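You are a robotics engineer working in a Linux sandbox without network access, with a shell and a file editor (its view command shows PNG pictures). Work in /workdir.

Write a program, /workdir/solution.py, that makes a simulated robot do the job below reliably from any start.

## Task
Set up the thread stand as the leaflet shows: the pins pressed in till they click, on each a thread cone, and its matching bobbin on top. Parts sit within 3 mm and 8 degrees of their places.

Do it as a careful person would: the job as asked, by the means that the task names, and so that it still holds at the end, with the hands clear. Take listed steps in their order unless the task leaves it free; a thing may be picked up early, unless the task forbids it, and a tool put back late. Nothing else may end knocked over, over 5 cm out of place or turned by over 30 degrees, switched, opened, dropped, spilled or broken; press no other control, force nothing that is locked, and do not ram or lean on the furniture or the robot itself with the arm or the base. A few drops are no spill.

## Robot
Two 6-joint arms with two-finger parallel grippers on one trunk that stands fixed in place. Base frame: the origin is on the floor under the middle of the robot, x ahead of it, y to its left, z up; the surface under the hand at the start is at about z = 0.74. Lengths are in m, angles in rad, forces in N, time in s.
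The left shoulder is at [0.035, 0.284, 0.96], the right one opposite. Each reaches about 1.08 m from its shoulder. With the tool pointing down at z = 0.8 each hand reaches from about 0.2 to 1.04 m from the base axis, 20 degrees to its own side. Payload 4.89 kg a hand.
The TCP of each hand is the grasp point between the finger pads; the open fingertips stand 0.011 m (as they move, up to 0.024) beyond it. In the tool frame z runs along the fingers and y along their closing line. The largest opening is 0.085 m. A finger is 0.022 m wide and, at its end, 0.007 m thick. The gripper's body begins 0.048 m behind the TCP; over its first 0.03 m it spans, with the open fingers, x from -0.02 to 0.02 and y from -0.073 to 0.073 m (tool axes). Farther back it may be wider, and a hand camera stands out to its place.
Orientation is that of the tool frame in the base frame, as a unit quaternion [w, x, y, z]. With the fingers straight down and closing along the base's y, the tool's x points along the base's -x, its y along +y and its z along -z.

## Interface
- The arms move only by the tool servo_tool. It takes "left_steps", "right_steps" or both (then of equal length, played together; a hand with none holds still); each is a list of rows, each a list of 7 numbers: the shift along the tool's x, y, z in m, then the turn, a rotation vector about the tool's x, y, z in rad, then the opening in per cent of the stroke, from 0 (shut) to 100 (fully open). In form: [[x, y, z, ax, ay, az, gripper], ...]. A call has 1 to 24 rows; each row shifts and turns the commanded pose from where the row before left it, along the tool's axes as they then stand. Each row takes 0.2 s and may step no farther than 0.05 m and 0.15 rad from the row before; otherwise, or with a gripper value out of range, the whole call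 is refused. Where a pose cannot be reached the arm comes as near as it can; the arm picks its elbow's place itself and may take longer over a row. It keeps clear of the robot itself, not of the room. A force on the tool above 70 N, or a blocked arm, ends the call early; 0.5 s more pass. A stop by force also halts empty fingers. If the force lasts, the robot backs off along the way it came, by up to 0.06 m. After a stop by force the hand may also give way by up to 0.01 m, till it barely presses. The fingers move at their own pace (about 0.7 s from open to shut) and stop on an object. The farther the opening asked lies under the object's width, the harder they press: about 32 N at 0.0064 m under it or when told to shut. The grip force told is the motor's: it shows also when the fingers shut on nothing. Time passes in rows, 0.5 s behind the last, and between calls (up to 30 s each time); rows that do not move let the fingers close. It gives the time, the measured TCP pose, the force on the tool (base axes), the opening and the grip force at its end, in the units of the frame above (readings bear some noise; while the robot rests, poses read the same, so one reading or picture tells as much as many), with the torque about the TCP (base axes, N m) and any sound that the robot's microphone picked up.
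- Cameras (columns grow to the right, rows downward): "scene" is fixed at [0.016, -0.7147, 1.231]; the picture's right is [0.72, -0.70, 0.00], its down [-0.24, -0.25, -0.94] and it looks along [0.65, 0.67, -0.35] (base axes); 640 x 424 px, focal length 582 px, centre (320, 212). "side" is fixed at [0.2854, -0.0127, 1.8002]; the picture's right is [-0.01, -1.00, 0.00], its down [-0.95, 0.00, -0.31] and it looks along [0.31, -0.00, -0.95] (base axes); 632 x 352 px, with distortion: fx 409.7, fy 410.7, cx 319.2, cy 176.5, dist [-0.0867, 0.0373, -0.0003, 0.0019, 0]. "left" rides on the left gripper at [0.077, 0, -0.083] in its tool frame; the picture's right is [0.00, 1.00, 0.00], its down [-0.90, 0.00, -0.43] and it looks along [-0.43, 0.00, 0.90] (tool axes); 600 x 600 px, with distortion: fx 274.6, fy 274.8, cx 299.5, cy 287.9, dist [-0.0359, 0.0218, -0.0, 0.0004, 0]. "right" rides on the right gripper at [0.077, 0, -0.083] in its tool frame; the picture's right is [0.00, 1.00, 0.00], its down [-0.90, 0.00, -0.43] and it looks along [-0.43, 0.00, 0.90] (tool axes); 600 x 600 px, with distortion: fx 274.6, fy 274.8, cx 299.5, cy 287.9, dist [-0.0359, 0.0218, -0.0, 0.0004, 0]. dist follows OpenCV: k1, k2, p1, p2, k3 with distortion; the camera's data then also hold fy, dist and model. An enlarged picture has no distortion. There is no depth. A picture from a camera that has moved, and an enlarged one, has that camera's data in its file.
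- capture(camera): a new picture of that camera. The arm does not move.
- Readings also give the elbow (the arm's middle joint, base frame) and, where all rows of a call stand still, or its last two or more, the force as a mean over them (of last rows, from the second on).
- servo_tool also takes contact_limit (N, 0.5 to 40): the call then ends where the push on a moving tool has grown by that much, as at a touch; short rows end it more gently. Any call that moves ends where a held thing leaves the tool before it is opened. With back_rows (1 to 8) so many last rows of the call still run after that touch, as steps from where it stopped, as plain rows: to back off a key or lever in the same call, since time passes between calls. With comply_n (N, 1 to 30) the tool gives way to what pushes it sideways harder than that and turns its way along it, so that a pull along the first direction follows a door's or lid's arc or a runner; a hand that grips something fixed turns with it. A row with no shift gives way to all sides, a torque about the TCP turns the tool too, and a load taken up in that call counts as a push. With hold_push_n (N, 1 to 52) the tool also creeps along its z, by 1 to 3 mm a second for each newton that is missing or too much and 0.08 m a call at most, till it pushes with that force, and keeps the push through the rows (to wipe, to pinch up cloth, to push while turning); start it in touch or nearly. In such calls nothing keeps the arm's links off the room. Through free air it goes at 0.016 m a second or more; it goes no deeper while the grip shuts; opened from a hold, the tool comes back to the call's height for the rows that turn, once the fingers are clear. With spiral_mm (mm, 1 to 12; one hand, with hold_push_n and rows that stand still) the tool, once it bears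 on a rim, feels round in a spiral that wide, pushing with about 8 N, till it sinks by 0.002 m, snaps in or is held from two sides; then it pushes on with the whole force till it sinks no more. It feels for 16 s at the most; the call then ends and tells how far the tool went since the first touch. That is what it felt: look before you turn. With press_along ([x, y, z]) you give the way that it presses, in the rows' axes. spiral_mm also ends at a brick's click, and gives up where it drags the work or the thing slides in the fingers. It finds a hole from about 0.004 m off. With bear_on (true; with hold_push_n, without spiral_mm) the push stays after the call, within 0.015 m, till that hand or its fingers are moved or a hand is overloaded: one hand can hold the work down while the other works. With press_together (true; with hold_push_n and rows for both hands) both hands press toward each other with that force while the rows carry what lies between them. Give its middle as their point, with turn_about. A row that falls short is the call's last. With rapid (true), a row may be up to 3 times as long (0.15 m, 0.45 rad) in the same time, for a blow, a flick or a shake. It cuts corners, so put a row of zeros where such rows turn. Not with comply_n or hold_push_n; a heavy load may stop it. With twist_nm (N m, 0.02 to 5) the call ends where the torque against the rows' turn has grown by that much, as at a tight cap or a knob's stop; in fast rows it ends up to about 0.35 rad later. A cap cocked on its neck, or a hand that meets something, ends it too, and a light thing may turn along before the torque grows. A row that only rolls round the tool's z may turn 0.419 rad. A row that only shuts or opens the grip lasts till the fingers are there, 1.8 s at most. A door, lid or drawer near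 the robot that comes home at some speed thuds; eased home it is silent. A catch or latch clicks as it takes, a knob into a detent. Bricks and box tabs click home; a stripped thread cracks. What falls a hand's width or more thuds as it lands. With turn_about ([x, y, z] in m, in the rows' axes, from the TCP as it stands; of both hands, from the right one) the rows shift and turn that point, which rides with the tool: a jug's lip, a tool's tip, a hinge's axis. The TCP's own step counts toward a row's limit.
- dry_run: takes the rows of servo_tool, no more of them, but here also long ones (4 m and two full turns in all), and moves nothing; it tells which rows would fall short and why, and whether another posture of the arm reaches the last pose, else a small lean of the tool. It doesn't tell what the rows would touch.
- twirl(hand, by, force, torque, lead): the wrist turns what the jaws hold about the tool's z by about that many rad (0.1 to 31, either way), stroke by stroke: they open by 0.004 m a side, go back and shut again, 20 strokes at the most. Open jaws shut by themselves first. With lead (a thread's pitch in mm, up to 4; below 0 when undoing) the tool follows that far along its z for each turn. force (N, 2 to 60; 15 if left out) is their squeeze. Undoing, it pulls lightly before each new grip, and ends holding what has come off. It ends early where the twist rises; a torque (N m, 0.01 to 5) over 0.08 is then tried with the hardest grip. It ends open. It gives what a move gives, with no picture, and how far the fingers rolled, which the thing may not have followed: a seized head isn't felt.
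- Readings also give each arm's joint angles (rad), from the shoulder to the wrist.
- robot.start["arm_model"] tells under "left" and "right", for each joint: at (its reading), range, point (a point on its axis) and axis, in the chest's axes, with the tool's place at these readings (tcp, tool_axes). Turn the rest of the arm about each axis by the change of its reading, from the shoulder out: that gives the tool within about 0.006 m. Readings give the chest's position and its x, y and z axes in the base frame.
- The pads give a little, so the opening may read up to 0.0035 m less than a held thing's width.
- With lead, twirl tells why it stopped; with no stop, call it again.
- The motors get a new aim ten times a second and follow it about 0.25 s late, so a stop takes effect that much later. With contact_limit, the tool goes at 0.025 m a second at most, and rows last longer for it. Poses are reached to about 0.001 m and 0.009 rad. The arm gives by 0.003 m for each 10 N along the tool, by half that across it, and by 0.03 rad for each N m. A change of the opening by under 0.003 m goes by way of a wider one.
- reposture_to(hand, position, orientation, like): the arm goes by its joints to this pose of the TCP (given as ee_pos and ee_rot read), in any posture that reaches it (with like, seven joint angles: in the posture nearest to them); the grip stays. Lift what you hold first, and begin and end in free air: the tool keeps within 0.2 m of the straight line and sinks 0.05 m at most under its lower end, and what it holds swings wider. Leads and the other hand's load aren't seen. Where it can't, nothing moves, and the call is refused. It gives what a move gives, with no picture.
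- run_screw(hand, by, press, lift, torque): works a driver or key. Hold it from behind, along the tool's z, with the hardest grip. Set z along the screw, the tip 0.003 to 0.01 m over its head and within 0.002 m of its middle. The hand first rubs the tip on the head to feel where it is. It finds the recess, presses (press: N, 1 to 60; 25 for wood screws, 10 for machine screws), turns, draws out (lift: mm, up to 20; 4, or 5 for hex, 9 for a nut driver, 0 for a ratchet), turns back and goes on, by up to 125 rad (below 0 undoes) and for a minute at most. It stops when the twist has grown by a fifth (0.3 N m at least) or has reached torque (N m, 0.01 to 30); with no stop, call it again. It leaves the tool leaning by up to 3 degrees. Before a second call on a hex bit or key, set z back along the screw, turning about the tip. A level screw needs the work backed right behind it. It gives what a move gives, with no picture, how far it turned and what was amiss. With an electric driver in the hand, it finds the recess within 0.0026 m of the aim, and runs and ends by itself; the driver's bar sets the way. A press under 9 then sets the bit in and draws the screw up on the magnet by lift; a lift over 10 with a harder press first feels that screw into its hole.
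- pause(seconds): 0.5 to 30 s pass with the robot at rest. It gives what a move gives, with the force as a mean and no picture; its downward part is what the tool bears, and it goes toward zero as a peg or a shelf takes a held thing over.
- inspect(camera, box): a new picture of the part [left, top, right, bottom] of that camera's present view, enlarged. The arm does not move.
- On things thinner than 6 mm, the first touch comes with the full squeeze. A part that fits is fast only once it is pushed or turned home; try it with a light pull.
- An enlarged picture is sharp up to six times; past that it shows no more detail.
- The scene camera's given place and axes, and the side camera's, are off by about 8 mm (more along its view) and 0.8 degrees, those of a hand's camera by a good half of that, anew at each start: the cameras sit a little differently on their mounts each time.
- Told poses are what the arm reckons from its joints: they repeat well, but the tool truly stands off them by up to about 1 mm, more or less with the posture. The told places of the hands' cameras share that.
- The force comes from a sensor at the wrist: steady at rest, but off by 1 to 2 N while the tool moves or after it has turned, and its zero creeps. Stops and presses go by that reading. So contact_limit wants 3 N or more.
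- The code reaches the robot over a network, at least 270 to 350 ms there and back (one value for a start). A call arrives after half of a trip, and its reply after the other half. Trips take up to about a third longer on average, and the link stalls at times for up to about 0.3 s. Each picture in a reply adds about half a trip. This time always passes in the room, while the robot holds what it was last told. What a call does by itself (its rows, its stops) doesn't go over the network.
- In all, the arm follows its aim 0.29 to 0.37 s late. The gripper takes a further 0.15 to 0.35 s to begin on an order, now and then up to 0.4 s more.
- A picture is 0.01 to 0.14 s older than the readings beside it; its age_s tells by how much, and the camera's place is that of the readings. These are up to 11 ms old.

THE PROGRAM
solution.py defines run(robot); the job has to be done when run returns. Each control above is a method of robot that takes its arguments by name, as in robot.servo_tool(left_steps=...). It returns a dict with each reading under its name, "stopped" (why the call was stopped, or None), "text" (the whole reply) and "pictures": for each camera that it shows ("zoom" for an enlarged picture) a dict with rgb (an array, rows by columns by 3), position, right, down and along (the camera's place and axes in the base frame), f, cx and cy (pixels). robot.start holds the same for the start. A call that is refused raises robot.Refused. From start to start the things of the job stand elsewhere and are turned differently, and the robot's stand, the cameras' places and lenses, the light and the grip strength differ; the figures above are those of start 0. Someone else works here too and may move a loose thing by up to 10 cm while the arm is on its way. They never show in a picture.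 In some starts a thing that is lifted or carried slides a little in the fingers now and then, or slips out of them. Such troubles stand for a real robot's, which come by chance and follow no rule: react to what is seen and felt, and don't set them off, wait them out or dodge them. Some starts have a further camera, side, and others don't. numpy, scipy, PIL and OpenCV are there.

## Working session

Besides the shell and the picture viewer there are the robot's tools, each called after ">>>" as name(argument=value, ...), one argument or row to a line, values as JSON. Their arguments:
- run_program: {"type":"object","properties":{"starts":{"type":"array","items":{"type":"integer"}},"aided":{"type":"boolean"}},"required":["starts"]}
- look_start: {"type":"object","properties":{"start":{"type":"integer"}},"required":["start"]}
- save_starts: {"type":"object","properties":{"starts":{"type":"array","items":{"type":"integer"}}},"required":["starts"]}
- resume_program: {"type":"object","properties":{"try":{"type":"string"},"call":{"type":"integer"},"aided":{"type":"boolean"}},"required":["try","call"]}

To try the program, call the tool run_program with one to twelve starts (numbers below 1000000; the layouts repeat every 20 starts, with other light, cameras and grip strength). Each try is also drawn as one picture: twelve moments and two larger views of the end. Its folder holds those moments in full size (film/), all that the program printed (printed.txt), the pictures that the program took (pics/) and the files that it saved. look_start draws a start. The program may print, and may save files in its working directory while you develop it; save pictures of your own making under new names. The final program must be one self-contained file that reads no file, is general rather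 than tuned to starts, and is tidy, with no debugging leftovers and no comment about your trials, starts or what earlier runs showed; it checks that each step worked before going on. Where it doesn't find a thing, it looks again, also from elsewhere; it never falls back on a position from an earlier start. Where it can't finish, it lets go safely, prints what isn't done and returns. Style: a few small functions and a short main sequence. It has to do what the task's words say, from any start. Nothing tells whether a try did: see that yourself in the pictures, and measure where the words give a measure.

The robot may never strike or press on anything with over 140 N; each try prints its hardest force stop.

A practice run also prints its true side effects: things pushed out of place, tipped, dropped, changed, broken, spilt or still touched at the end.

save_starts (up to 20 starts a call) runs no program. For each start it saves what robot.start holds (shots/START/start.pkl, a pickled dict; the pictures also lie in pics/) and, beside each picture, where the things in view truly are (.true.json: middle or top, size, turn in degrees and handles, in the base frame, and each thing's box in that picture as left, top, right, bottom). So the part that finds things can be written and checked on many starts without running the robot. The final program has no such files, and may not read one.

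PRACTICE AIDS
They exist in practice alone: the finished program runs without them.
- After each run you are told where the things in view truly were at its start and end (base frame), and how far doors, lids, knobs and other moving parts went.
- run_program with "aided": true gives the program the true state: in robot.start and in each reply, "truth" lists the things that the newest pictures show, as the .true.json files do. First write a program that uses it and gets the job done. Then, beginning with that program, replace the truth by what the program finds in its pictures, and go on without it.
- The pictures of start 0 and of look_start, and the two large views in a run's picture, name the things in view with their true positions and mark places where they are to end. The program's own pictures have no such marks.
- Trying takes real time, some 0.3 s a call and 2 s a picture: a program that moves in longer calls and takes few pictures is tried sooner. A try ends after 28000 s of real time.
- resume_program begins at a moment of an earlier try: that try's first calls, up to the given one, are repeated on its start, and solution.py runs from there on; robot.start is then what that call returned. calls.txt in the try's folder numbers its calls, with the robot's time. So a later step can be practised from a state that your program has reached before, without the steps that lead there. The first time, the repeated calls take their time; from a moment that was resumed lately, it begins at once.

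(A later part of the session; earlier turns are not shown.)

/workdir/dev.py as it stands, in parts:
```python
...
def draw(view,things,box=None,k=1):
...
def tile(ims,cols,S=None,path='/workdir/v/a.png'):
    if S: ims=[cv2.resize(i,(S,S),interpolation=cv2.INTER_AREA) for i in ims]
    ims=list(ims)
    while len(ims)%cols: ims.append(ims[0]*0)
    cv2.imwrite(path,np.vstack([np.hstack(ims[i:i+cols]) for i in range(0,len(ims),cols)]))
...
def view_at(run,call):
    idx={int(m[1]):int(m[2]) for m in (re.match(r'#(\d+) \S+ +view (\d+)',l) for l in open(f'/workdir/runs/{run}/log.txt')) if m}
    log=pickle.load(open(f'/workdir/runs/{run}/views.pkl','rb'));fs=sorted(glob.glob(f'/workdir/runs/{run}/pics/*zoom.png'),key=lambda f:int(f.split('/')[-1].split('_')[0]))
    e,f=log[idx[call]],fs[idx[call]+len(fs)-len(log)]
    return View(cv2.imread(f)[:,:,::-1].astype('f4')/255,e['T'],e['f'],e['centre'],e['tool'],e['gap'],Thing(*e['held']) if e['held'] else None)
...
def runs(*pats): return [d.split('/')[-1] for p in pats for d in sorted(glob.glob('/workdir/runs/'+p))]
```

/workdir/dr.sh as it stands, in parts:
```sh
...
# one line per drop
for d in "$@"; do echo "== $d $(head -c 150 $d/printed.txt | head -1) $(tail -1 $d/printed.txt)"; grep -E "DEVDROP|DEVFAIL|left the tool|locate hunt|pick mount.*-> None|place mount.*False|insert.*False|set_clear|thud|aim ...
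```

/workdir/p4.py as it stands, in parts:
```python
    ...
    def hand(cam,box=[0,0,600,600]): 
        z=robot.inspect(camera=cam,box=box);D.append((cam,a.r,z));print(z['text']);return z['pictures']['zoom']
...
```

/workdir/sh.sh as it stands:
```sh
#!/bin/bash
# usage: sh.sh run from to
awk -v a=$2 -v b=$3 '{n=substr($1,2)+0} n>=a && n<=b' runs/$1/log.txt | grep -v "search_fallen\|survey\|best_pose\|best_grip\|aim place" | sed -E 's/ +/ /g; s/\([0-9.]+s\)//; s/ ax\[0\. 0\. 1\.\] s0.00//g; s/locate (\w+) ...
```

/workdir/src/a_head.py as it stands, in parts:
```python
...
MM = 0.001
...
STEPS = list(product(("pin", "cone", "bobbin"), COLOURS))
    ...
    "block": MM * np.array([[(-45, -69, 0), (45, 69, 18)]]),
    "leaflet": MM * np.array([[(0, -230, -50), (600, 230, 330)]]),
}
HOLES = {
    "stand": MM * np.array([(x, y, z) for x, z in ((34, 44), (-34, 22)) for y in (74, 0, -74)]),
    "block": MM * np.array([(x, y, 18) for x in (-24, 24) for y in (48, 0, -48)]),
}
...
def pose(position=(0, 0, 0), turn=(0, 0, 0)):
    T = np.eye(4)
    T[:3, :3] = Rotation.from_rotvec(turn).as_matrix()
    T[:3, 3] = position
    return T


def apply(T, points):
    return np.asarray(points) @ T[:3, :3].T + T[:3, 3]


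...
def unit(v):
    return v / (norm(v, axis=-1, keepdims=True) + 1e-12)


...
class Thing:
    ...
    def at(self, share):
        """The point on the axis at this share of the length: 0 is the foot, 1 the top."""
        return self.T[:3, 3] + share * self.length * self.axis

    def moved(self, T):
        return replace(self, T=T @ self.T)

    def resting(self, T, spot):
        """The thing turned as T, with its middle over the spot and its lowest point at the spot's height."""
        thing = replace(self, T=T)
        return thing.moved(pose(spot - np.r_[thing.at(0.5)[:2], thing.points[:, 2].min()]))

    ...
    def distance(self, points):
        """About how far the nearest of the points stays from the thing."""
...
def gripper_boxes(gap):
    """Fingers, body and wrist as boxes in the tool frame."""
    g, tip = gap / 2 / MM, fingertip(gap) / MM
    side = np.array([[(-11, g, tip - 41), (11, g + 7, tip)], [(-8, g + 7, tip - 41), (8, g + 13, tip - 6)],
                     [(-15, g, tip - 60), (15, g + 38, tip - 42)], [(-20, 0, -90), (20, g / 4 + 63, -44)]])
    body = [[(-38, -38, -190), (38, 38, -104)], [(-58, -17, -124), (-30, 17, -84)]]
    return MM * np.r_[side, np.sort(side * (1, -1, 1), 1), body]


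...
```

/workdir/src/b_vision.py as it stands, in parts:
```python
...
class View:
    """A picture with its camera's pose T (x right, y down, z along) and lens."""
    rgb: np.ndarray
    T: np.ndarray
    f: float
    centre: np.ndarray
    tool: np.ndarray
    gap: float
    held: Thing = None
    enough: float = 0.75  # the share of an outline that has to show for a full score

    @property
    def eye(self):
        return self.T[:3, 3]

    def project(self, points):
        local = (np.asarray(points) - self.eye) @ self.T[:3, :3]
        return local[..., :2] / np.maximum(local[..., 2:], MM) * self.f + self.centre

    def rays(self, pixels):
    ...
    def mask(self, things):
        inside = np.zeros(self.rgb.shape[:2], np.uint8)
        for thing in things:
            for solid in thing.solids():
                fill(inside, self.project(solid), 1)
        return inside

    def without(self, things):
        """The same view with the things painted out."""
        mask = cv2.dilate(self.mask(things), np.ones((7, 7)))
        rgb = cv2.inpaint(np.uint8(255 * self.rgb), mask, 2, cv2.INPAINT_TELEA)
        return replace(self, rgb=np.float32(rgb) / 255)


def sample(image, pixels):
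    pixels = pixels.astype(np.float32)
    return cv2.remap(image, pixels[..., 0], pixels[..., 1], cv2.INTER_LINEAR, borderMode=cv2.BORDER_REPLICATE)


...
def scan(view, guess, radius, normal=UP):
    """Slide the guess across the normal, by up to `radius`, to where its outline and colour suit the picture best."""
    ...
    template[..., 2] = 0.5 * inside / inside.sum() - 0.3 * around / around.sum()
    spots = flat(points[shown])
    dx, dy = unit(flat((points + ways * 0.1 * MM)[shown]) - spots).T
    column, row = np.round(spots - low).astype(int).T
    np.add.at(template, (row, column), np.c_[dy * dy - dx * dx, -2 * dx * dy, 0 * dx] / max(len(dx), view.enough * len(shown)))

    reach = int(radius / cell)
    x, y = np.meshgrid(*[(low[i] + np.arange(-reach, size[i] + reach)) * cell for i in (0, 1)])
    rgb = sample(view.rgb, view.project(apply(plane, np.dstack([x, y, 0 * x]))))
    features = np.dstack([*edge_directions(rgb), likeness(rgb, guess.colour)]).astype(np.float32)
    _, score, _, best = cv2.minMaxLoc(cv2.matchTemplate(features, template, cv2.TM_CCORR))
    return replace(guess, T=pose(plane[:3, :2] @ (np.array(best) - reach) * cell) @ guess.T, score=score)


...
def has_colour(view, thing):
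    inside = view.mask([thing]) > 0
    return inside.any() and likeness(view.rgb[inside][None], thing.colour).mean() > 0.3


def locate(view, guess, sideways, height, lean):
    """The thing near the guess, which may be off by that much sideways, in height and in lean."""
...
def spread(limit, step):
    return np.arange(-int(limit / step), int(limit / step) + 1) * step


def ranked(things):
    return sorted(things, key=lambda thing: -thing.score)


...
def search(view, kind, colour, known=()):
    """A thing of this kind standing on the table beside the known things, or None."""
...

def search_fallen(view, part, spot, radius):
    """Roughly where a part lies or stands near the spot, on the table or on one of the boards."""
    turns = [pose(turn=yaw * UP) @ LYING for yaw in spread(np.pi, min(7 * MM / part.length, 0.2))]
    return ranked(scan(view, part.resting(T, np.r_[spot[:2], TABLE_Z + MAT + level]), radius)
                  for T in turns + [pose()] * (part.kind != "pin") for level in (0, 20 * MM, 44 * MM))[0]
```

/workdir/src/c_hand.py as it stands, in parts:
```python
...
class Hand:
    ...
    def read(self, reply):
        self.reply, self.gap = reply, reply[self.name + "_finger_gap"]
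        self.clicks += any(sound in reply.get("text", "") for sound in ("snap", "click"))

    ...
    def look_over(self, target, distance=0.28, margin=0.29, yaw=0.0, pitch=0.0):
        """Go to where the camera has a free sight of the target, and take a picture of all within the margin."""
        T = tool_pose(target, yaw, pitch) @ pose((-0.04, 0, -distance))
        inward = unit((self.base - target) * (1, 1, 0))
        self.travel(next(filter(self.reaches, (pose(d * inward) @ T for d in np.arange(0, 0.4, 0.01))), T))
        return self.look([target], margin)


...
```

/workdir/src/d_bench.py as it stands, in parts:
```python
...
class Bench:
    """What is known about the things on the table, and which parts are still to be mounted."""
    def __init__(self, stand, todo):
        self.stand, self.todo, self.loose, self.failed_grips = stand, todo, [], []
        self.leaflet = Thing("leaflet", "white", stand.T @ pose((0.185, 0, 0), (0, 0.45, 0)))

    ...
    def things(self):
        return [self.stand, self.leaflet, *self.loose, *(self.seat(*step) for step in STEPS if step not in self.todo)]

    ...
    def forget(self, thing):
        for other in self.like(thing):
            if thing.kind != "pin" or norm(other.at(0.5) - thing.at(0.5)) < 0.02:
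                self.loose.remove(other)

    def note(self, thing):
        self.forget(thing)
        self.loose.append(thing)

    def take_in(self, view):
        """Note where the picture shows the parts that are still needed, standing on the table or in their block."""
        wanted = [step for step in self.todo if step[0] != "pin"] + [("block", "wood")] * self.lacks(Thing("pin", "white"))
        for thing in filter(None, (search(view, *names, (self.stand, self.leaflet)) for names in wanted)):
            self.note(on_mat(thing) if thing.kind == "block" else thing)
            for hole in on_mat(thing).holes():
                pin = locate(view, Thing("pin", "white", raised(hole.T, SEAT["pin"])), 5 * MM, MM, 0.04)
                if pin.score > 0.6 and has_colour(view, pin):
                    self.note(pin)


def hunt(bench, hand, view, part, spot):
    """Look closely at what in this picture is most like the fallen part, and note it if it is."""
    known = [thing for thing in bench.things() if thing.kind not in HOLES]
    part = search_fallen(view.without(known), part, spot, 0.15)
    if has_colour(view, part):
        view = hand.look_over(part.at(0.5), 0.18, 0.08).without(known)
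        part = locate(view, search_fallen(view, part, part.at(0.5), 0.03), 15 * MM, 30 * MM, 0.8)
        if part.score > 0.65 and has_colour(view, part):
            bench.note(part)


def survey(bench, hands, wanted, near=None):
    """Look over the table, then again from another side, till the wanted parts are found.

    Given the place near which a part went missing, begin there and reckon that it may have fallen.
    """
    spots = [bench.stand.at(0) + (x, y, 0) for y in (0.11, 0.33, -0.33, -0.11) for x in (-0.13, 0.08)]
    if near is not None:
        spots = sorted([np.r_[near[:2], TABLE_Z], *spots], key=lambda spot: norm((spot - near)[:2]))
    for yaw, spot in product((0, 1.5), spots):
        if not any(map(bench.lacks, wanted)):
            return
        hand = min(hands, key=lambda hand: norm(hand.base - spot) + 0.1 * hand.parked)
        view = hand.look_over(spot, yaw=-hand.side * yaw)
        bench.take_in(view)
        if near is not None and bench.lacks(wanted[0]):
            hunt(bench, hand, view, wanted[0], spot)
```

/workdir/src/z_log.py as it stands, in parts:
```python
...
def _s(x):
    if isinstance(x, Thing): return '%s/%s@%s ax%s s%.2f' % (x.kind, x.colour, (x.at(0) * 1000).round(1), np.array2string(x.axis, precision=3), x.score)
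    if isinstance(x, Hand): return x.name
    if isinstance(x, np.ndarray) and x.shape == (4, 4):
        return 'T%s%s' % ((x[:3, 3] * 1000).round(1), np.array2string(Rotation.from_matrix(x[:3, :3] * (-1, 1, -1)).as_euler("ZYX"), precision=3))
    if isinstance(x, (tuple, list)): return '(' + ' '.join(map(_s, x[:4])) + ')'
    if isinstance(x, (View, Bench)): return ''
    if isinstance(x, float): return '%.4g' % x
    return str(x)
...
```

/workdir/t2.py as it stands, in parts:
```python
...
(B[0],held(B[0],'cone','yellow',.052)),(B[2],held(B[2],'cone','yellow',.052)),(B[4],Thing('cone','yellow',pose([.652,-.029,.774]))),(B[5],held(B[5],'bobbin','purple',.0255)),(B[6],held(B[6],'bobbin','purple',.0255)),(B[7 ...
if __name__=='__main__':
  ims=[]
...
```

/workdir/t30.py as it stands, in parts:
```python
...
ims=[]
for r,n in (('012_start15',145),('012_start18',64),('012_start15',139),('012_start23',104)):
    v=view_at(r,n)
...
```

View /workdir/v/a.png

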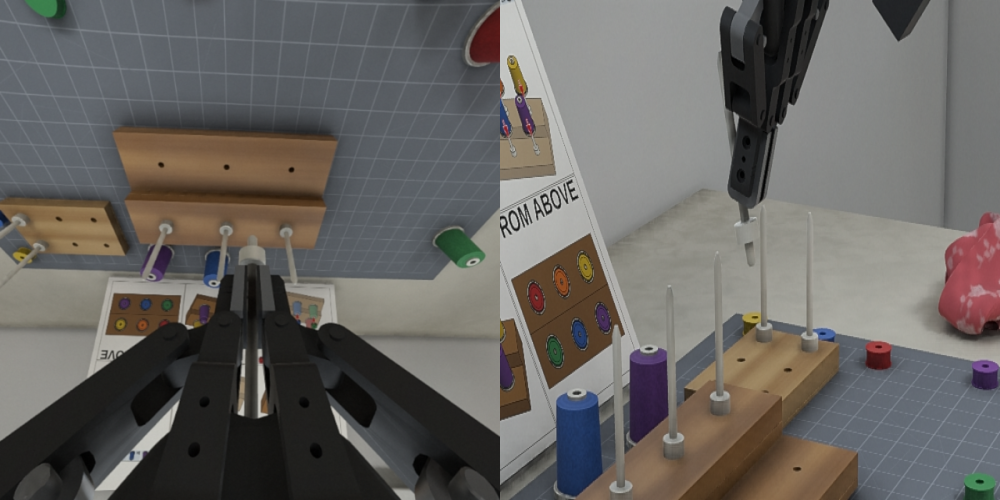

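```bash
cd /workdir && for a in "1 209 258" "12 195 210" "12 270 300" "7 250 256" "4 489 502"; do set -- $a; echo "== $1"; awk -v a=$2 -v b=$3 '{n=substr($1,2)+0} n>=a && n<=b' runs/014_start$1/log.txt | grep -E "search_fallen|locate hunt|note|locate pick" | sed -E 's/ +/ /g; s/ t=[0-9]+//; s/(search_fallen|locate) (hunt|pick).*(0\.15|0\.03|0\.8) ->/\3/; s/locate pick.*->/pick/' | cut -c1-110 | head -12; done
python -c "
from dev import *
tile([draw(view_at('014_start%d'%s,c),[]) for s,c in ((1,211),(1,225),(12,204),(12,295),(7,252),(4,508))],3,420)"
```

```text
== 1
#211 0.15 cone/yellow@[ 661.4 -163.4 764.2] ax[ 0.997 0.017 -0.07 ] s0.59 (6.4s)
#213 0.03 cone/yellow@[ 739.3 -164.9 808.2] ax[-0.998 0. -0.07 ] s0.48 (2.3s)
#213 0.8 cone/yellow@[ 739.8 -163.5 814.7] ax[-0.918 0.001 -0.396] s0.43 (5.7s)
#215 0.15 cone/yellow@[ 739. -138.7 764.2] ax[ 0.054 -0.996 -0.07 ] s0.62 (5.8s)
#217 0.03 cone/yellow@[ 737. -139.2 764.2] ax[ 0.054 -0.996 -0.07 ] s0.52 (2.3s)
#217 0.8 cone/yellow@[ 736.9 -139.9 763. ] ax[ 0.046 -0.999 -0.002] s0.36 (6.1s)
#220 0.15 cone/yellow@[ 631.2 -102.9 764.2] ax[ 0.054 0.996 -0.07 ] s0.47 (6.3s)
#223 0.15 cone/yellow@[787. 75.5 743. ] ax[0. 0. 1.] s0.64 (6.6s)
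#225 0.03 cone/yellow@[793.5 72. 787. ] ax[0. 0. 1.] s0.71 (2.5s)
#225 0.8 cone/yellow@[794.5 71.8 784. ] ax[ 0.009 -0.001 1. ] s0.23 (5.8s)
#228 0.15 cone/yellow@[ 738. -141.3 764.2] ax[ 0.054 -0.996 -0.07 ] s0.55 (6.7s)
#231 0.15 cone/yellow@[593.7 138.2 764.2] ax[ 0.054 0.996 -0.07 ] s0.49 (6.8s)
== 12
#197 0.15 cone/orange@[680.4 6.1 808.2] ax[-0.998 0. -0.07 ] s0.80 (6.3s)
#199 0.03 cone/orange@[672.4 16.6 808.2] ax[-0.998 0. -0.07 ] s0.62 (2.1s)
#199 0.8 cone/orange@[675.3 14.5 821.3] ax[-0.967 0.058 -0.249] s0.40 (5.6s)
#202 0.15 cone/orange@[822.6 -69.1 743. ] ax[0. 0. 1.] s0.83 (6.0s)
#204 0.03 cone/orange@[858.2 -75. 764.2] ax[-0.967 0.247 -0.07 ] s0.73 (2.4s)
#204 0.8 cone/orange@[858.3 -75.4 763.1] ax[-0.963 0.251 -0.094] s0.49 (6.8s)
#206 0.15 cone/orange@[827.5 -63.9 743. ] ax[0. 0. 1.] s0.73 (6.7s)
#208 0.03 cone/orange@[858.1 -75.3 764.2] ax[-0.967 0.247 -0.07 ] s0.72 (2.6s)
#208 0.8 cone/orange@[858.3 -75.5 763.1] ax[-0.964 0.248 -0.09 ] s0.50 (6.9s)
#210 0.15 cone/orange@[ 681.1 -200.5 764.2] ax[ 0.054 0.996 -0.07 ] s0.68 (6.4s)
== 12
#271 0.15 cone/yellow@[ 710.1 -260.3 764.2] ax[ 0.997 0.017 -0.07 ] s0.57 (6.7s)
#273 0.15 cone/yellow@[ 710.7 -261.5 764.2] ax[ 0.997 0.017 -0.07 ] s0.54 (6.5s)
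#275 0.15 cone/yellow@[652.4 40. 764.2] ax[ 0.054 0.996 -0.07 ] s0.62 (6.9s)
#277 0.15 cone/yellow@[ 681.8 -201.4 764.2] ax[ 0.054 0.996 -0.07 ] s0.50 (6.7s)
#279 0.15 cone/yellow@[639.6 40.8 764.2] ax[ 0.054 0.996 -0.07 ] s0.64 (6.9s)
#281 0.15 cone/yellow@[ 757.6 -387.7 764.2] ax[ 0.054 0.996 -0.07 ] s0.56 (7.0s)
#283 0.15 cone/yellow@[ 639.4 -508.5 764.2] ax[ 0.299 0.952 -0.07 ] s0.52 (6.6s)
#286 0.15 cone/yellow@[725.1 303.7 764.2] ax[ 0.054 -0.996 -0.07 ] s0.46 (6.7s)
#288 0.15 cone/yellow@[570. 304.6 764.2] ax[ 0.054 -0.996 -0.07 ] s0.44 (6.1s)
#291 0.15 cone/yellow@[ 711. -261.3 764.2] ax[ 0.997 0.017 -0.07 ] s0.58 (6.5s)
#293 note bobbin/purple@[869.8 -86. 743. ] ax[-0. -0. 1.] s0.61
#293 0.15 cone/yellow@[ 850.6 -174.3 764.2] ax[-0.071 0.995 -0.07 ] s0.88 (6.2s)
== 7
#252 0.15 cone/orange@[631.5 -44.9 808.2] ax[-0.998 0. -0.07 ] s0.74 (6.0s)
#254 0.03 cone/orange@[569.1 -33.8 784.2] ax[ 0.997 0.017 -0.07 ] s0.63 (2.3s)
#254 0.8 cone/orange@[568.6 -33.6 789.3] ax[1. 0.001 0. ] s0.45 (5.8s)
#256 0.15 cone/orange@[636.2 -33. 808.2] ax[-0.998 0. -0.07 ] s0.80 (6.2s)
== 4
#491 0.15 cone/purple@[648.2 -8.3 764.2] ax[ 0.054 0.996 -0.07 ] s0.73 (7.0s)
#493 0.03 cone/purple@[649.7 -5.8 764.2] ax[ 0.054 0.996 -0.07 ] s0.78 (2.5s)
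#493 0.8 cone/purple@[651.5 -7.6 756.6] ax[ 0.063 0.991 -0.119] s0.43 (6.3s)
#495 0.15 cone/purple@[668.3 34.7 808.2] ax[-0.071 -0.995 -0.07 ] s0.54 (6.2s)
#497 0.03 cone/purple@[649.4 -4.5 764.2] ax[ 0.054 0.996 -0.07 ] s0.74 (2.4s)
#497 0.8 cone/purple@[649.3 -4.7 760.9] ax[ 0.058 0.997 -0.042] s0.44 (6.3s)
#499 0.15 cone/purple@[656.8 -6. 764.2] ax[-0.194 0.978 -0.07 ] s0.77 (6.8s)
#501 0.03 cone/purple@[649.8 -6. 764.2] ax[ 0.054 0.996 -0.07 ] s0.80 (2.6s)
#501 0.8 cone/purple@[653.3 -8.1 754.5] ax[ 0.025 0.993 -0.113] s0.54 (6.5s)
```

View /workdir/v/a.png

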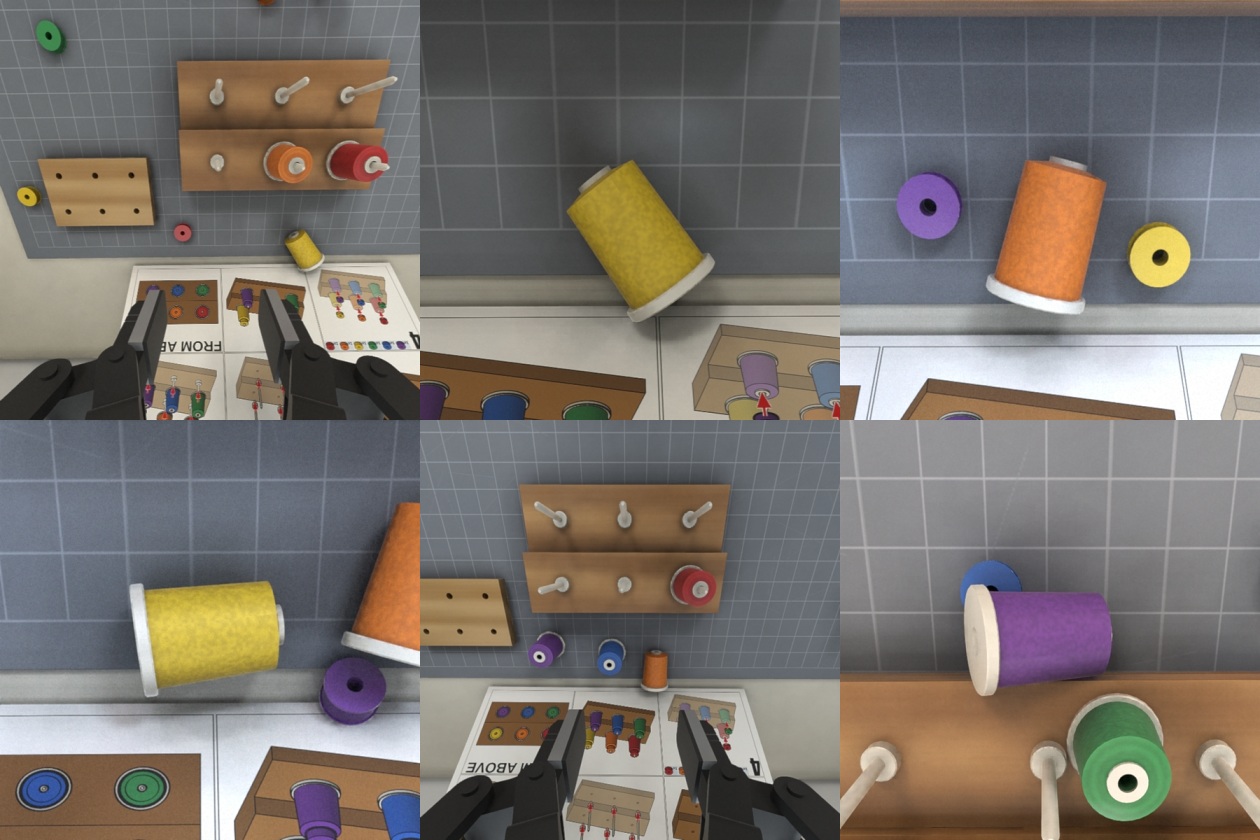

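```bash
cd /workdir && ./sh.sh 014_start4 259 268 200 | grep -v TRUE; ./sh.sh 014_start7 337 339 200; ./sh.sh 014_start4 404 406 200; python -c "
from dev import *
ims=[]
for s,c in ((4,261),(7,339),(4,406),(7,436),(1,305),(4,185)):
    r='014_start%d'%s;ims.append(draw(view_at(r,c),[]))
tile(ims,3,400)"
```

```text
#259 l 5 [586. 300. 923.8] F [0.3, 0.3, -0.6] gap 40.3 0.1 
#259 set_down set_clear left T[585.3 299.7 768.9][-1.442 0.041 -0. ] -> None 
#259 set_clear mount (right left) left cone/yellow@[769.3 -53.7 796. ] -> None 
#259 choose -> (cone/yellow@[581.7 328. 764.2] ax[ 0.129 -0.989 -0.07 ] s0.85 cone/yellow@[769.3 -53.7 796. ]) 
#260 l 15 [587.8 289.6 920. ] F [-0.6, -1.3, -3.9] gap 40.3 0.1 
#261 view 67 left pick T[587.4 289.3 920.3][-1.441 1.14 0.004]
#261 pick -> cone/yellow@[582. 328.8 763.2] ax[ 0.13 -0.989 -0.068] s0.49 
#261 pick -> None 
#262 l 22 [ 627.4 289.7 1019.5] F [-1.3, -0.6, -0.7] gap 40.3 0.0 
#264 l 7 [625.8 303.2 941.2] F [-1.3, -0.6, -0.4] gap 40.3 0.0 
#265 view 69 left hunt T[625.5 302.5 941.9][0.005 0.002 0.001]
#265 hunt -> cone/yellow@[581.5 328.9 762.6] ax[ 0.131 -0.988 -0.083] s0.90 
#265 note cone/yellow@[581.5 328.9 762.6] ax[ 0.131 -0.988 -0.083] s0.90
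#265 choose -> (cone/yellow@[581.5 328.9 762.6] ax[ 0.131 -0.988 -0.083] s0.90 None) 
#266 l 19 [585.7 301.1 923.9] F [0.1, 0.3, -0.5] gap 40.3 0.2 
#267 view 70 left pick T[585.3 300.5 924.5][-1.441 0.05 -0.004]
#267 pick -> cone/yellow@[581.6 329.1 762.3] ax[ 0.132 -0.988 -0.085] s0.87 
#268 l 8 [585.2 301.9 821.6] F [0.0, -0.3, -0.4] gap 40.3 0.0 
#337 view 100 right hunt T[ 428.6 -104.1 942.5][-0.001 0.004 -0.001]
#337 hunt -> cone/yellow@[377.3 -77.5 759.7] ax[ 0.356 -0.929 -0.096] s0.82 
#337 note cone/yellow@[377.3 -77.5 759.7] ax[ 0.356 -0.929 -0.096] s0.82
#337 choose -> (cone/yellow@[377.3 -77.5 759.7] ax[ 0.356 -0.929 -0.096] s0.82 cone/yellow@[ 670.6 -205.6 796. ]) 
#338 r 21 [ 390.8 -112.2 920.3] F [0.1, 3.5, 0.4] gap 40.9 0.1 
#339 view 101 right pick T[ 390.4 -113.9 920.4][-1.186 1.167 0.023]
#339 pick -> cone/yellow@[376.7 -77.6 759.1] ax[ 0.357 -0.931 -0.081] s0.48 
#339 pick -> None 
#404 l 5 [685.9 301.2 923.6] F [0.0, 0.0, -0.7] gap 64.4 0.0 
#404 set_down set_clear left T[685.4 301.2 768.5][-0.129 0. -0.07 ] -> None 
#404 set_clear mount (right left) left cone/blue@[701.3 20.3 774. ] -> None 
#404 choose -> (cone/blue@[681.7 272.6 764.2] ax[ 0.129 0.989 -0.07 ] s0.75 cone/blue@[701.3 20.3 774. ]) 
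#405 l 23 [689.3 325.7 919.9] F [-0.5, -0.5, -1.9] gap 41.7 0.0 
#406 view 115 left pick T[688.6 325.3 920.1][ 1.436 1.138 -0.003]
#406 pick -> cone/blue@[679.3 274. 763.1] ax[ 0.134 0.988 -0.08 ] s0.54 
#406 pick -> None 
```

View /workdir/v/a.png

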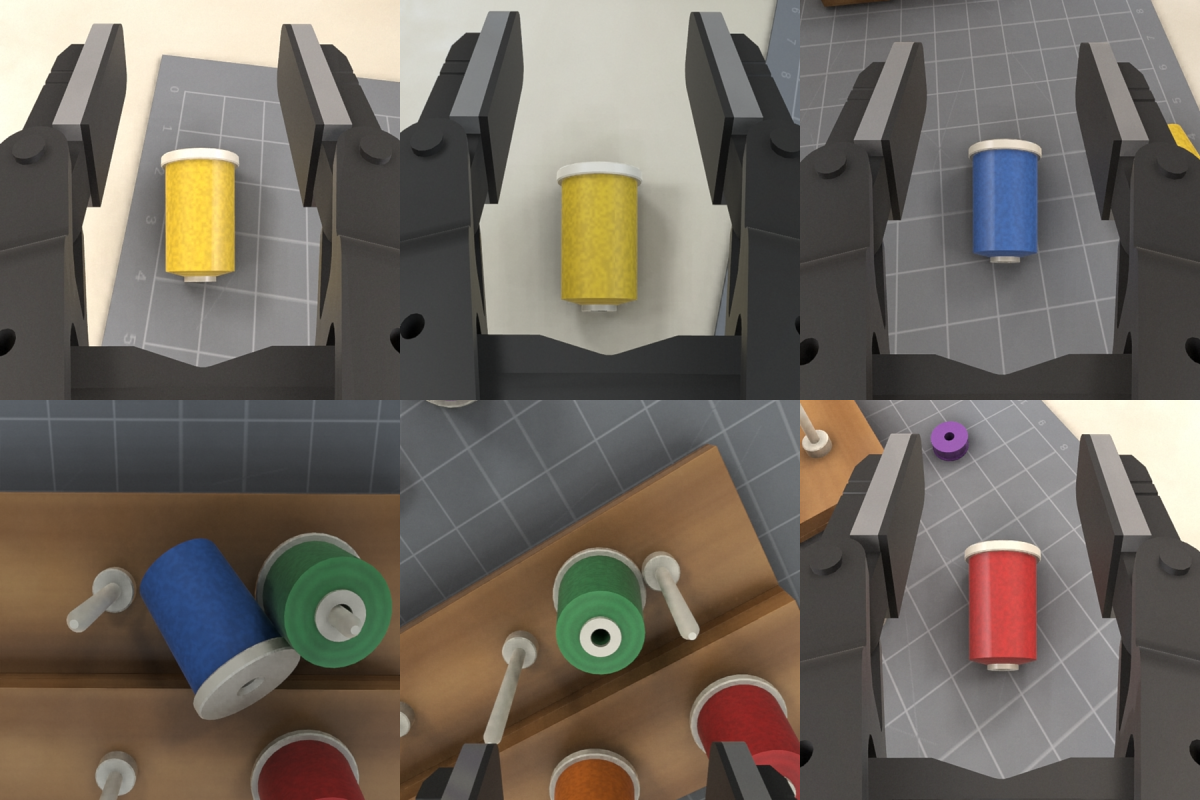

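```bash
cd /workdir && python - <<'E'
p='src/a_head.py';s=open(p).read()
s=s.replace("(0, -230, -50), (600","(0, -230, 0), (600")
s=s.replace("[(-20, 0, -90), (20, g / 4 + 63, -44)]","[(-20, 0.7 * g, -90), (20, g / 4 + 63, -44)]")
s=s.replace("body = [[(-38, -38, -190), (38, 38, -104)], ","body = [[(-20, -30, -90), (20, 30, -56)], [(-38, -38, -190), (38, 38, -104)], ")
open(p,'w').write(s)
p='src/d_bench.py';s=open(p).read()
s=s.replace('''    def take_in(self, view):
        """Note where the picture shows the parts that are still needed, standing on the table or in their block."""
''','''    def settled(self, thing, eye):
        """A part that seems to be inside a board stands on top of it, nearer to the eye."""
        boards = [board for board in self.things() if board.kind in HOLES]
        while any(board.distance([thing.at(0), thing.at(0.5)]) < 0 for board in boards):
            thing = thing.moved(pose(MM * unit(eye - thing.at(0.5))))
        return thing

    def take_in(self, view):
        """Note where the picture shows the parts that are still needed, standing free or in their block."""
''')
s=s.replace('''if thing.kind == "block" else thing)''','''if thing.kind == "block" else self.settled(thing, view.eye))''')
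s=s.replace('''0.18, 0.08).without(known)''','''0.18, 0.08).without(thing for thing in known if thing.colour == part.colour)''')
s=s.replace('Thing("leaflet", "white"','Thing("leaflet", "printed"')
open(p,'w').write(s)
E
cat > t32.py <<'E'
from dev import *
def stand_of(run):
    for l in open(f'runs/{run}/log.txt'):
        m=re.search(r'calibrate .*-> stand/wood@\[(.*?)\]',l)
        if m: p=np.array(m[1].split(),float)*MM
    return Thing('stand','wood',pose(p))
if __name__=='__main__':
  ims=[]
  for s,c,col,spot in ((1,211,'yellow',(.68,0)),(12,197,'orange',(.73,-.03)),(7,252,'orange',(.66,-.1)),(12,275,'yellow',(.77,-.19))):
    r='014_start%d'%s;v=view_at(r,c);b=Bench(stand_of(r),STEPS[STEPS.index(('cone',col)):])
    known=[t for t in b.things() if t.kind not in HOLES];w=v.without(known)
    p=search_fallen(w,Thing('cone',col),np.array(spot),.15);print(s,c,p.at(.5),p.axis,p.score);ims.append(draw(w,[p]))
  for s,c,col,spot in ((1,225,'yellow',(.787,.075)),(12,204,'orange',(.822,-.069)),(12,295,'yellow',(.85,-.147)),(4,508,'purple',(.651,.02)),(4,493,'purple',(.651,.02)),(4,497,'purple',(.651,.02)),(7,436,'blue',(.612,-.093))):
    r='014_start%d'%s;v=view_at(r,c)
    p=locate(v,search_fallen(v,Thing('cone',col),np.array(spot),.03),15*MM,30*MM,.8);print(s,c,p.at(.5)*1000,p.axis,p.score);ims.append(draw(v,[p]))
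  v=view_at('014_start1',305);b=Bench(stand_of('014_start1'),STEPS[9:]);b.take_in(v);print([(t.kind,t.colour,t.at(0)*1000,t.score) for t in b.loose]);ims.append(draw(v,b.loose))
  tile(ims,4,330)
E
python t32.py; cat t29.py | head -30
```

```text
1 211 [0.78 0.07 0.77] [0. 0. 1.] 0.7129334211349487
12 197 [0.65 0.01 0.81] [-1.    0.   -0.07] 0.7822030186653137
7 252 [ 0.61 -0.05  0.81] [ 1.    0.02 -0.07] 0.7599606513977051
12 275 [ 0.84 -0.13  0.81] [ 1.    0.02 -0.07] 0.8080527782440186
1 225 [797.58  76.31 759.6 ] [-0.81 -0.59 -0.09] 0.86447179417299
12 204 [831.38 -68.32 759.7 ] [-0.96  0.25 -0.09] 0.8662482300165141
12 295 [ 849.06 -147.13  759.46] [-0.1   0.99 -0.08] 0.8581460147101428
4 508 [650.45  17.65 765.56] [-0.01  0.95 -0.32] 0.819827079961096
4 493 [650.98  16.7  765.39] [-0.01  0.95 -0.33] 0.8768996448984163
4 497 [650.77  16.83 765.17] [-0.01  0.95 -0.32] 0.9106354997243618
7 436 [ 602.46 -101.77  800.28] [-0.08  0.01  1.  ] 0.36447831886926574
[]
exec(open('dev.py').read())
for r in runs('009*','010*','011*')[int(sys.argv[1])::2]:
    L=open(f'runs/{r}/log.txt').read();vec=lambda s:np.array(s.replace(',',' ').split(),float)
    st=vec(re.findall(r'calibrate get_bearings left.*-> \S+@\[(.*?)\]',L)[-1])*MM;b=Bench(Thing('stand','wood',pose(st)),list(STEPS));n=0
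    for v in load(r):
        if v.by=='pick': break
        if v.by=='survey': b.take_in(v);n+=1
    print(r,n,len(b.loose),{(s[0],b.seat(*s).colour) for s in STEPS if b.lacks(b.seat(*s))},[((t.at(0)-st)*1000).round() for t in b.loose if t.kind=='block'],np.array([t.score for t in b.loose if t.kind=='pin']))
```

View /workdir/v/a.png

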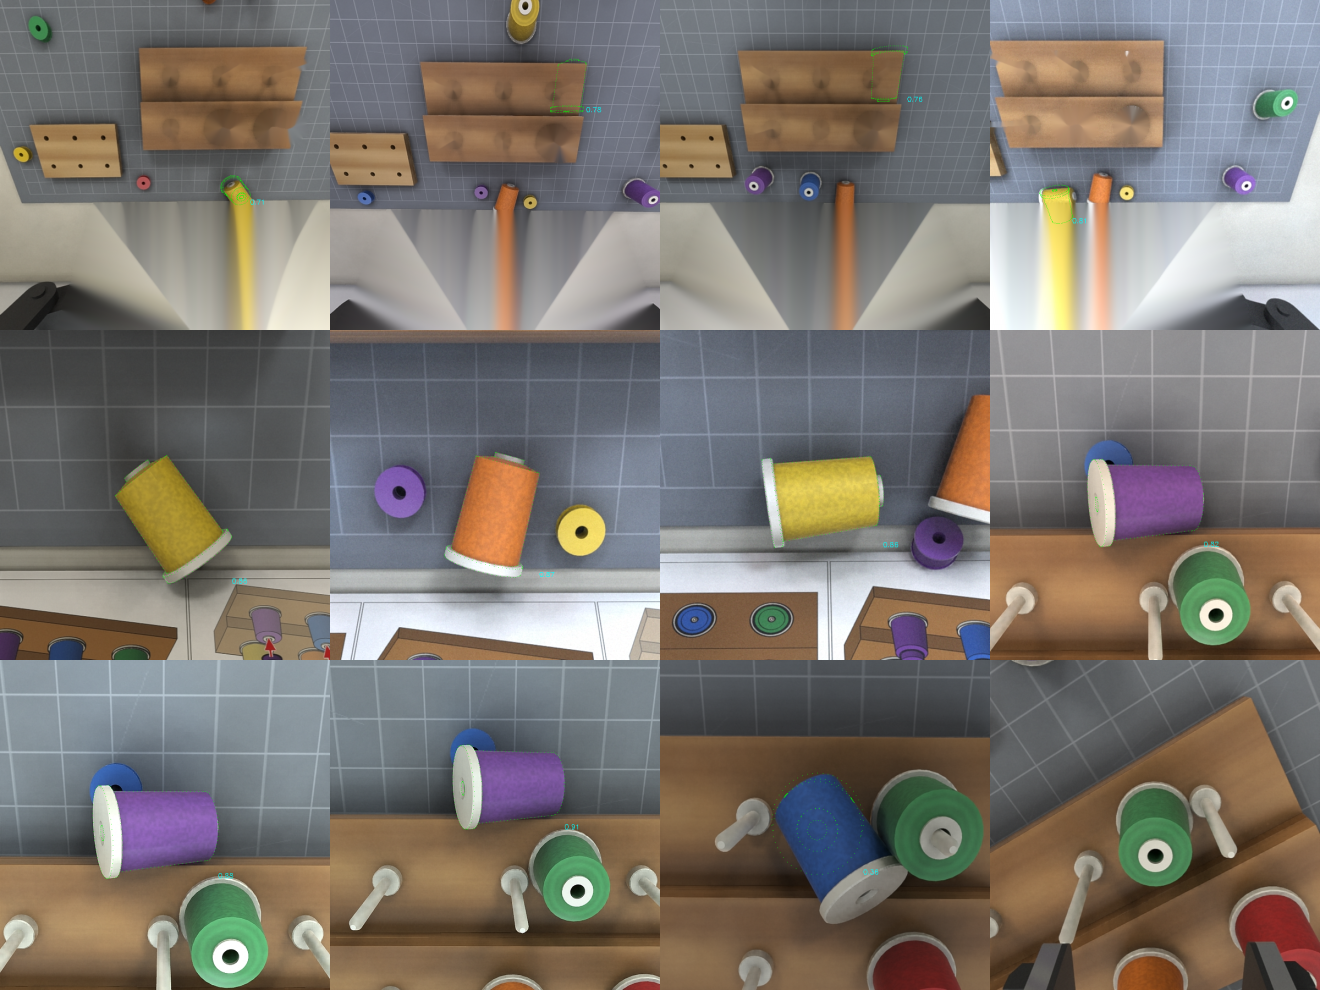

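```bash
cd /workdir && python - <<'E'
p='src/b_vision.py';s=open(p).read()
a=s.index('    def without(self, things):');b=s.index('def sample(')
s=s[:a].rstrip()+'\n\n\n'+s[b:]
s=s.replace('''    enough: float = 0.75  # the share of an outline that has to show for a full score
''','''    enough: float = 0.75  # the share of an outline that has to show for a full score
    taken: np.ndarray = None  # the pixels that belong to known things
''')
s=s.replace('''    rgb = sample(view.rgb, view.project(apply(plane, np.dstack([x, y, 0 * x]))))
''','''    pixels = view.project(apply(plane, np.dstack([x, y, 0 * x])))
    rgb = sample(view.rgb, pixels)
''')
s=s.replace('''    _, score, _, best = cv2.minMaxLoc(cv2.matchTemplate(features, template, cv2.TM_CCORR))
''','''    scores = cv2.matchTemplate(features, template, cv2.TM_CCORR)
    if view.taken is not None:
        scores -= sample(view.taken, pixels[-int(low[1]):, -int(low[0]):][:len(scores), :len(scores)])
    _, score, _, best = cv2.minMaxLoc(scores)
''')
a=s.index('def search_fallen')
s=s[:a]+'''def search_fallen(view, part, spot, radius, known):
    """Guesses, the best first, at how a part lies or stands near the spot, on the table or on one of the boards."""
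    view = replace(view, taken=cv2.dilate(view.mask(known), np.ones((5, 5))))
    turns = [pose(turn=yaw * UP) @ LYING for yaw in spread(np.pi, min(7 * MM / part.length, 0.2))]
    return ranked(scan(view, part.resting(T, np.r_[spot[:2], TABLE_Z + MAT + level]), radius)
                  for T in turns + [pose()] * (part.kind != "pin") for level in (0, 20 * MM, 44 * MM))
'''
open(p,'w').write(s)
E
cat > t33.py <<'E'
from dev import *
from t32 import stand_of
vec=lambda s:np.array(s.replace(',',' ').split(),float)
def th(m):
    a=unit(vec(m[4]));r=np.cross(UP,a);r=unit(r)*np.arccos(np.clip(a[2],-1,1));return Thing(m[1],m[2],pose(vec(m[3])*MM,r),float(m[5]))
TH=r'(\w+)/(\w+)@\[(.*?)\] ax\[(.*?)\] s([\d.]+)'
def cases(r):
    """(call, wide?, part, spot, known, truth middle)"""
    b=Bench(stand_of(r),list(STEPS));out=[];pend=[];true={}
    for l in open(f'runs/{r}/log.txt'):
        n=int(l.split()[0][1:]) if l[0]=='#' else 0;ts=[th(m) for m in re.finditer(TH,l)]
        if '  note' in l:
            for c in pend:
                if c[5] is None and ts[0].kind=='pin' and ts[0].lying and n-c[0]<12: c[5]=ts[0].at(.5)
            b.note(ts[0])
        elif 'TRUE' in l and 'cone' in l: true[l.split()[3]]=vec(re.search(r'\[(.*?)\]',l)[1])
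        elif 'pick mount' in l: b.forget(ts[0])
        elif 'place place' in l or 'place mount' in l:
            w=l.split();k=(w[5],w[6])
            if 'True' in l and k in b.todo: b.todo.remove(k)
        elif 'search_fallen' in l:
            wide=' 0.15 ->' in l;spot=vec(re.search(r's[\d.]+ \[(.*?)\]',l)[1]) if wide else ts[0].at(.5)
            c=[n,wide,Thing(ts[0].kind,ts[0].colour),spot,[t for t in b.things() if t.kind not in HOLES],true.get(ts[0].colour)];pend.append(c)
    return [c for c in pend if c[5] is not None and abs(c[5]-c[3])[:2].max()<(.14 if c[1] else .03)]
if __name__=='__main__':
  for r in runs('012_start15','012_start18','012_start23','013_start[03]','013_start15','014*')[int(sys.argv[1])::2]:
    seen={}
    for n,wide,part,spot,known,true in cases(r):
        k=tuple(true.round(2));seen[k]=seen.get(k,0)+wide
        if wide and seen[k]<3:
            v=view_at(r,n);g=search_fallen(v,part,spot,.15,known);d=np.array([norm((x.at(.5)-true)[:2]) for x in g])
            print(r,n,part.kind,part.colour,'OK ' if d[0]<.03 else 'BAD','true %.2f false %.2f'%(max([x.score for x,e in zip(g,d) if e<.03]+[0]),max([x.score for x,e in zip(g,d) if e>=.03]+[0])),flush=True)
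E
python t33.py 0 > o1 2>&1 & python t33.py 1 > o2 2>&1; wait; cat o1 o2
```

```text
012_start15 116 pin white OK  true 1.09 false 0.57
012_start15 133 pin white OK  true 1.02 false 0.52
012_start15 167 pin white OK  true 1.01 false 0.53
012_start15 198 pin white OK  true 1.06 false 0.54
012_start15 306 pin white OK  true 1.13 false 0.53
012_start15 337 pin white OK  true 1.13 false 0.50
012_start23 102 pin white OK  true 0.96 false 0.60
012_start23 121 pin white OK  true 1.06 false 0.58
012_start23 134 pin white OK  true 0.94 false 0.50
013_start3 53 pin white OK  true 1.15 false 0.48
013_start3 87 pin white OK  true 1.21 false 0.74
013_start3 132 pin white OK  true 0.91 false 0.52
013_start3 215 pin white OK  true 1.07 false 0.54
014_start1 211 cone yellow OK  true 0.87 false 0.66
014_start1 223 cone yellow OK  true 1.12 false 0.52
014_start4 151 cone red OK  true 1.04 false 0.47
014_start4 181 cone red OK  true 1.13 false 0.00
014_start4 245 cone yellow OK  true 0.94 false 0.48
014_start4 263 cone yellow OK  true 1.20 false 0.00
014_start4 280 cone yellow OK  true 1.17 false 0.00
014_start4 297 cone yellow OK  true 1.19 false 0.00
014_start4 314 cone yellow OK  true 1.15 false 0.00
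014_start4 391 cone blue OK  true 0.91 false 0.84
014_start4 408 cone blue OK  true 1.17 false 0.75
014_start4 460 cone blue OK  true 1.16 false 0.78
014_start4 491 cone purple OK  true 0.70 false 0.64
014_start4 499 cone purple OK  true 0.74 false 0.63
012_start18 52 pin white OK  true 1.12 false 0.48
012_start18 83 pin white OK  true 1.18 false 0.72
012_start18 160 pin white OK  true 1.15 false 0.72
012_start18 191 pin white OK  true 1.23 false 0.55
013_start0 53 pin white OK  true 1.19 false 0.73
013_start0 149 pin white OK  true 0.93 false 0.50
013_start0 213 pin white OK  true 1.11 false 0.53
013_start15 88 pin white OK  true 1.09 false 0.79
013_start15 162 pin white OK  true 1.10 false 0.54
013_start15 230 pin white OK  true 1.00 false 0.54
014_start12 151 cone red OK  true 1.08 false 0.00
014_start12 197 cone orange OK  true 1.01 false 0.63
014_start12 202 cone orange OK  true 1.10 false 0.59
014_start12 271 cone yellow OK  true 1.18 false 0.64
014_start12 273 cone yellow OK  true 1.05 false 0.70
014_start7 252 cone orange OK  true 0.92 false 0.62
014_start7 256 cone orange OK  true 1.03 false 0.72
014_start7 335 cone yellow OK  true 1.04 false 0.57
014_start7 341 cone yellow OK  true 1.12 false 0.00
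014_start7 434 cone blue OK  true 0.80 false 0.41
```

```bash
cd /workdir && python - <<'E'
p='src/b_vision.py';s=open(p).read()
a=s.index('    return ranked(scan(view, part.resting(T')
s=s[:a]+'''    spots = [np.r_[spot[:2], TABLE_Z + MAT + level] for level in (0, 20 * MM, 44 * MM)]
    return ranked(ranked(scan(view, part.resting(T, spot), radius) for spot in spots)[0]
                  for T in turns + [pose()] * (part.kind != "pin"))
'''
open(p,'w').write(s)
p='src/d_bench.py';s=open(p).read()
a=s.index('    part = search_fallen(view.without(known)');b=s.index('def survey')
s=s[:a]+'''    likeliest = search_fallen(view, part, spot, 0.15, known)[0]
    if likeliest.score > 0.6 and has_colour(view, likeliest):
        view = hand.look_over(likeliest.at(0.5), 0.18, 0.08)
        for guess in search_fallen(view, part, likeliest.at(0.5), 0.03, known)[:4]:
            part = locate(view, guess, 15 * MM, 30 * MM, 0.8)
            if part.score > 0.65 and has_colour(view, part):
                return bench.note(part)


'''+s[b:]
s=s.replace('Thing("leaflet", "printed"','Thing("leaflet", "white"')
open(p,'w').write(s)
p='src/z_log.py';s=open(p).read()
s=s.replace("    if isinstance(x, (tuple, list)):","    if isinstance(x, list) and len(x) > 6: return _s(x[0]) if x[0].kind != 'leaflet' else ''\n    if isinstance(x, (tuple, list)):")
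open(p,'w').write(s)
E
cat > t34.py <<'E'
from t33 import *
for r in runs('012_start15','012_start18','012_start23','013_start[03]','013_start15','014*')[int(sys.argv[1])::2]:
    seen={}
    for n,wide,part,spot,known,true in cases(r):
        k=tuple(true.round(2));seen[k]=seen.get(k,0)+(not wide)
        if not wide and seen[k]<2:
            v=view_at(r,n);out=[]
            for g in search_fallen(v,part,spot,.03,known)[:4]:
                p=locate(v,g,15*MM,30*MM,.8);out.append('%.2f/%.2f d%.0f %s'%(g.score,p.score,norm(p.at(.5)-true)*1000,p.axis))
                if p.score>.8: break
            print(r,n,part.kind,part.colour,*out,flush=True)
E
python t34.py 0 > o1 2>&1 & python t34.py 1 > o2 2>&1; wait; cat o1 o2
```

```text
012_start15 118 pin white 1.08/0.96 d0 [-0.92  0.39 -0.04]
012_start15 135 pin white 1.01/0.93 d0 [ 0.67 -0.74 -0.06]
012_start15 169 pin white 0.98/0.94 d0 [ 0.66 -0.75 -0.05]
012_start15 308 pin white 1.19/0.95 d0 [ 0.63 -0.77 -0.06]
012_start23 104 pin white 0.91/0.95 d0 [-0.98  0.17 -0.04]
012_start23 123 pin white 1.01/0.91 d0 [-0.99  0.16 -0.04]
012_start23 136 pin white 0.89/0.93 d0 [-1.    0.09 -0.04]
013_start3 55 pin white 1.16/0.92 d0 [-0.16  0.99 -0.05]
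013_start3 89 pin white 1.19/0.91 d0 [-0.23  0.97 -0.05]
013_start3 134 pin white 0.87/0.74 d1 [-0.9   0.37 -0.25] 0.71/0.88 d7 [-0.93  0.37 -0.04]
013_start3 217 pin white 1.16/0.94 d0 [ 1.   -0.04 -0.09]
014_start1 225 cone yellow 1.21/0.86 d1 [-0.81 -0.59 -0.09]
014_start4 153 cone red 1.20/0.87 d1 [-0.93 -0.36 -0.09]
014_start4 183 cone red 1.14/0.85 d1 [ 0.55  0.83 -0.1 ]
014_start4 247 cone yellow 1.05/0.93 d1 [-0.26  0.96 -0.09]
014_start4 265 cone yellow 1.09/0.90 d1 [ 0.13 -0.99 -0.08]
014_start4 299 cone yellow 1.07/0.90 d37 [ 0.13 -0.99 -0.08]
014_start4 393 cone blue 1.04/0.93 d1 [ 0.99  0.02 -0.1 ]
014_start4 410 cone blue 1.04/0.89 d1 [ 0.13  0.99 -0.09]
014_start4 493 cone purple 0.80/0.88 d1 [-0.01  0.95 -0.33]
012_start18 54 pin white 1.22/0.91 d0 [-0.07  1.   -0.06]
012_start18 162 pin white 1.10/0.91 d0 [-0.04  1.   -0.05]
013_start0 55 pin white 1.19/0.95 d0 [-0.17  0.98 -0.04]
013_start0 151 pin white 0.94/0.90 d0 [-0.95  0.31 -0.04]
013_start0 215 pin white 0.94/0.95 d0 [-0.59  0.75 -0.3 ]
013_start15 90 pin white 0.95/0.95 d0 [ 0.99 -0.14 -0.09]
013_start15 164 pin white 1.17/0.88 d0 [-0.81 -0.59 -0.07]
013_start15 232 pin white 1.12/0.91 d0 [ 0.4   0.91 -0.06]
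014_start12 153 cone red 1.02/0.96 d1 [-0.24  0.97 -0.09]
014_start12 204 cone orange 1.19/0.86 d3 [-0.96  0.25 -0.09]
014_start12 295 cone yellow 1.10/0.86 d2 [-0.1   0.99 -0.08]
014_start7 105 pin white 1.14/0.89 d0 [-0.94 -0.34 -0.04]
014_start7 143 pin white 0.97/0.91 d1 [-0.11 -0.99 -0.09]
014_start7 337 cone yellow 0.98/0.82 d2 [ 0.36 -0.93 -0.1 ]
014_start7 436 cone blue 0.66/0.80 d2 [-0.67 -0.5  -0.54] 0.65/0.80 d2 [-0.67 -0.5  -0.54]
```

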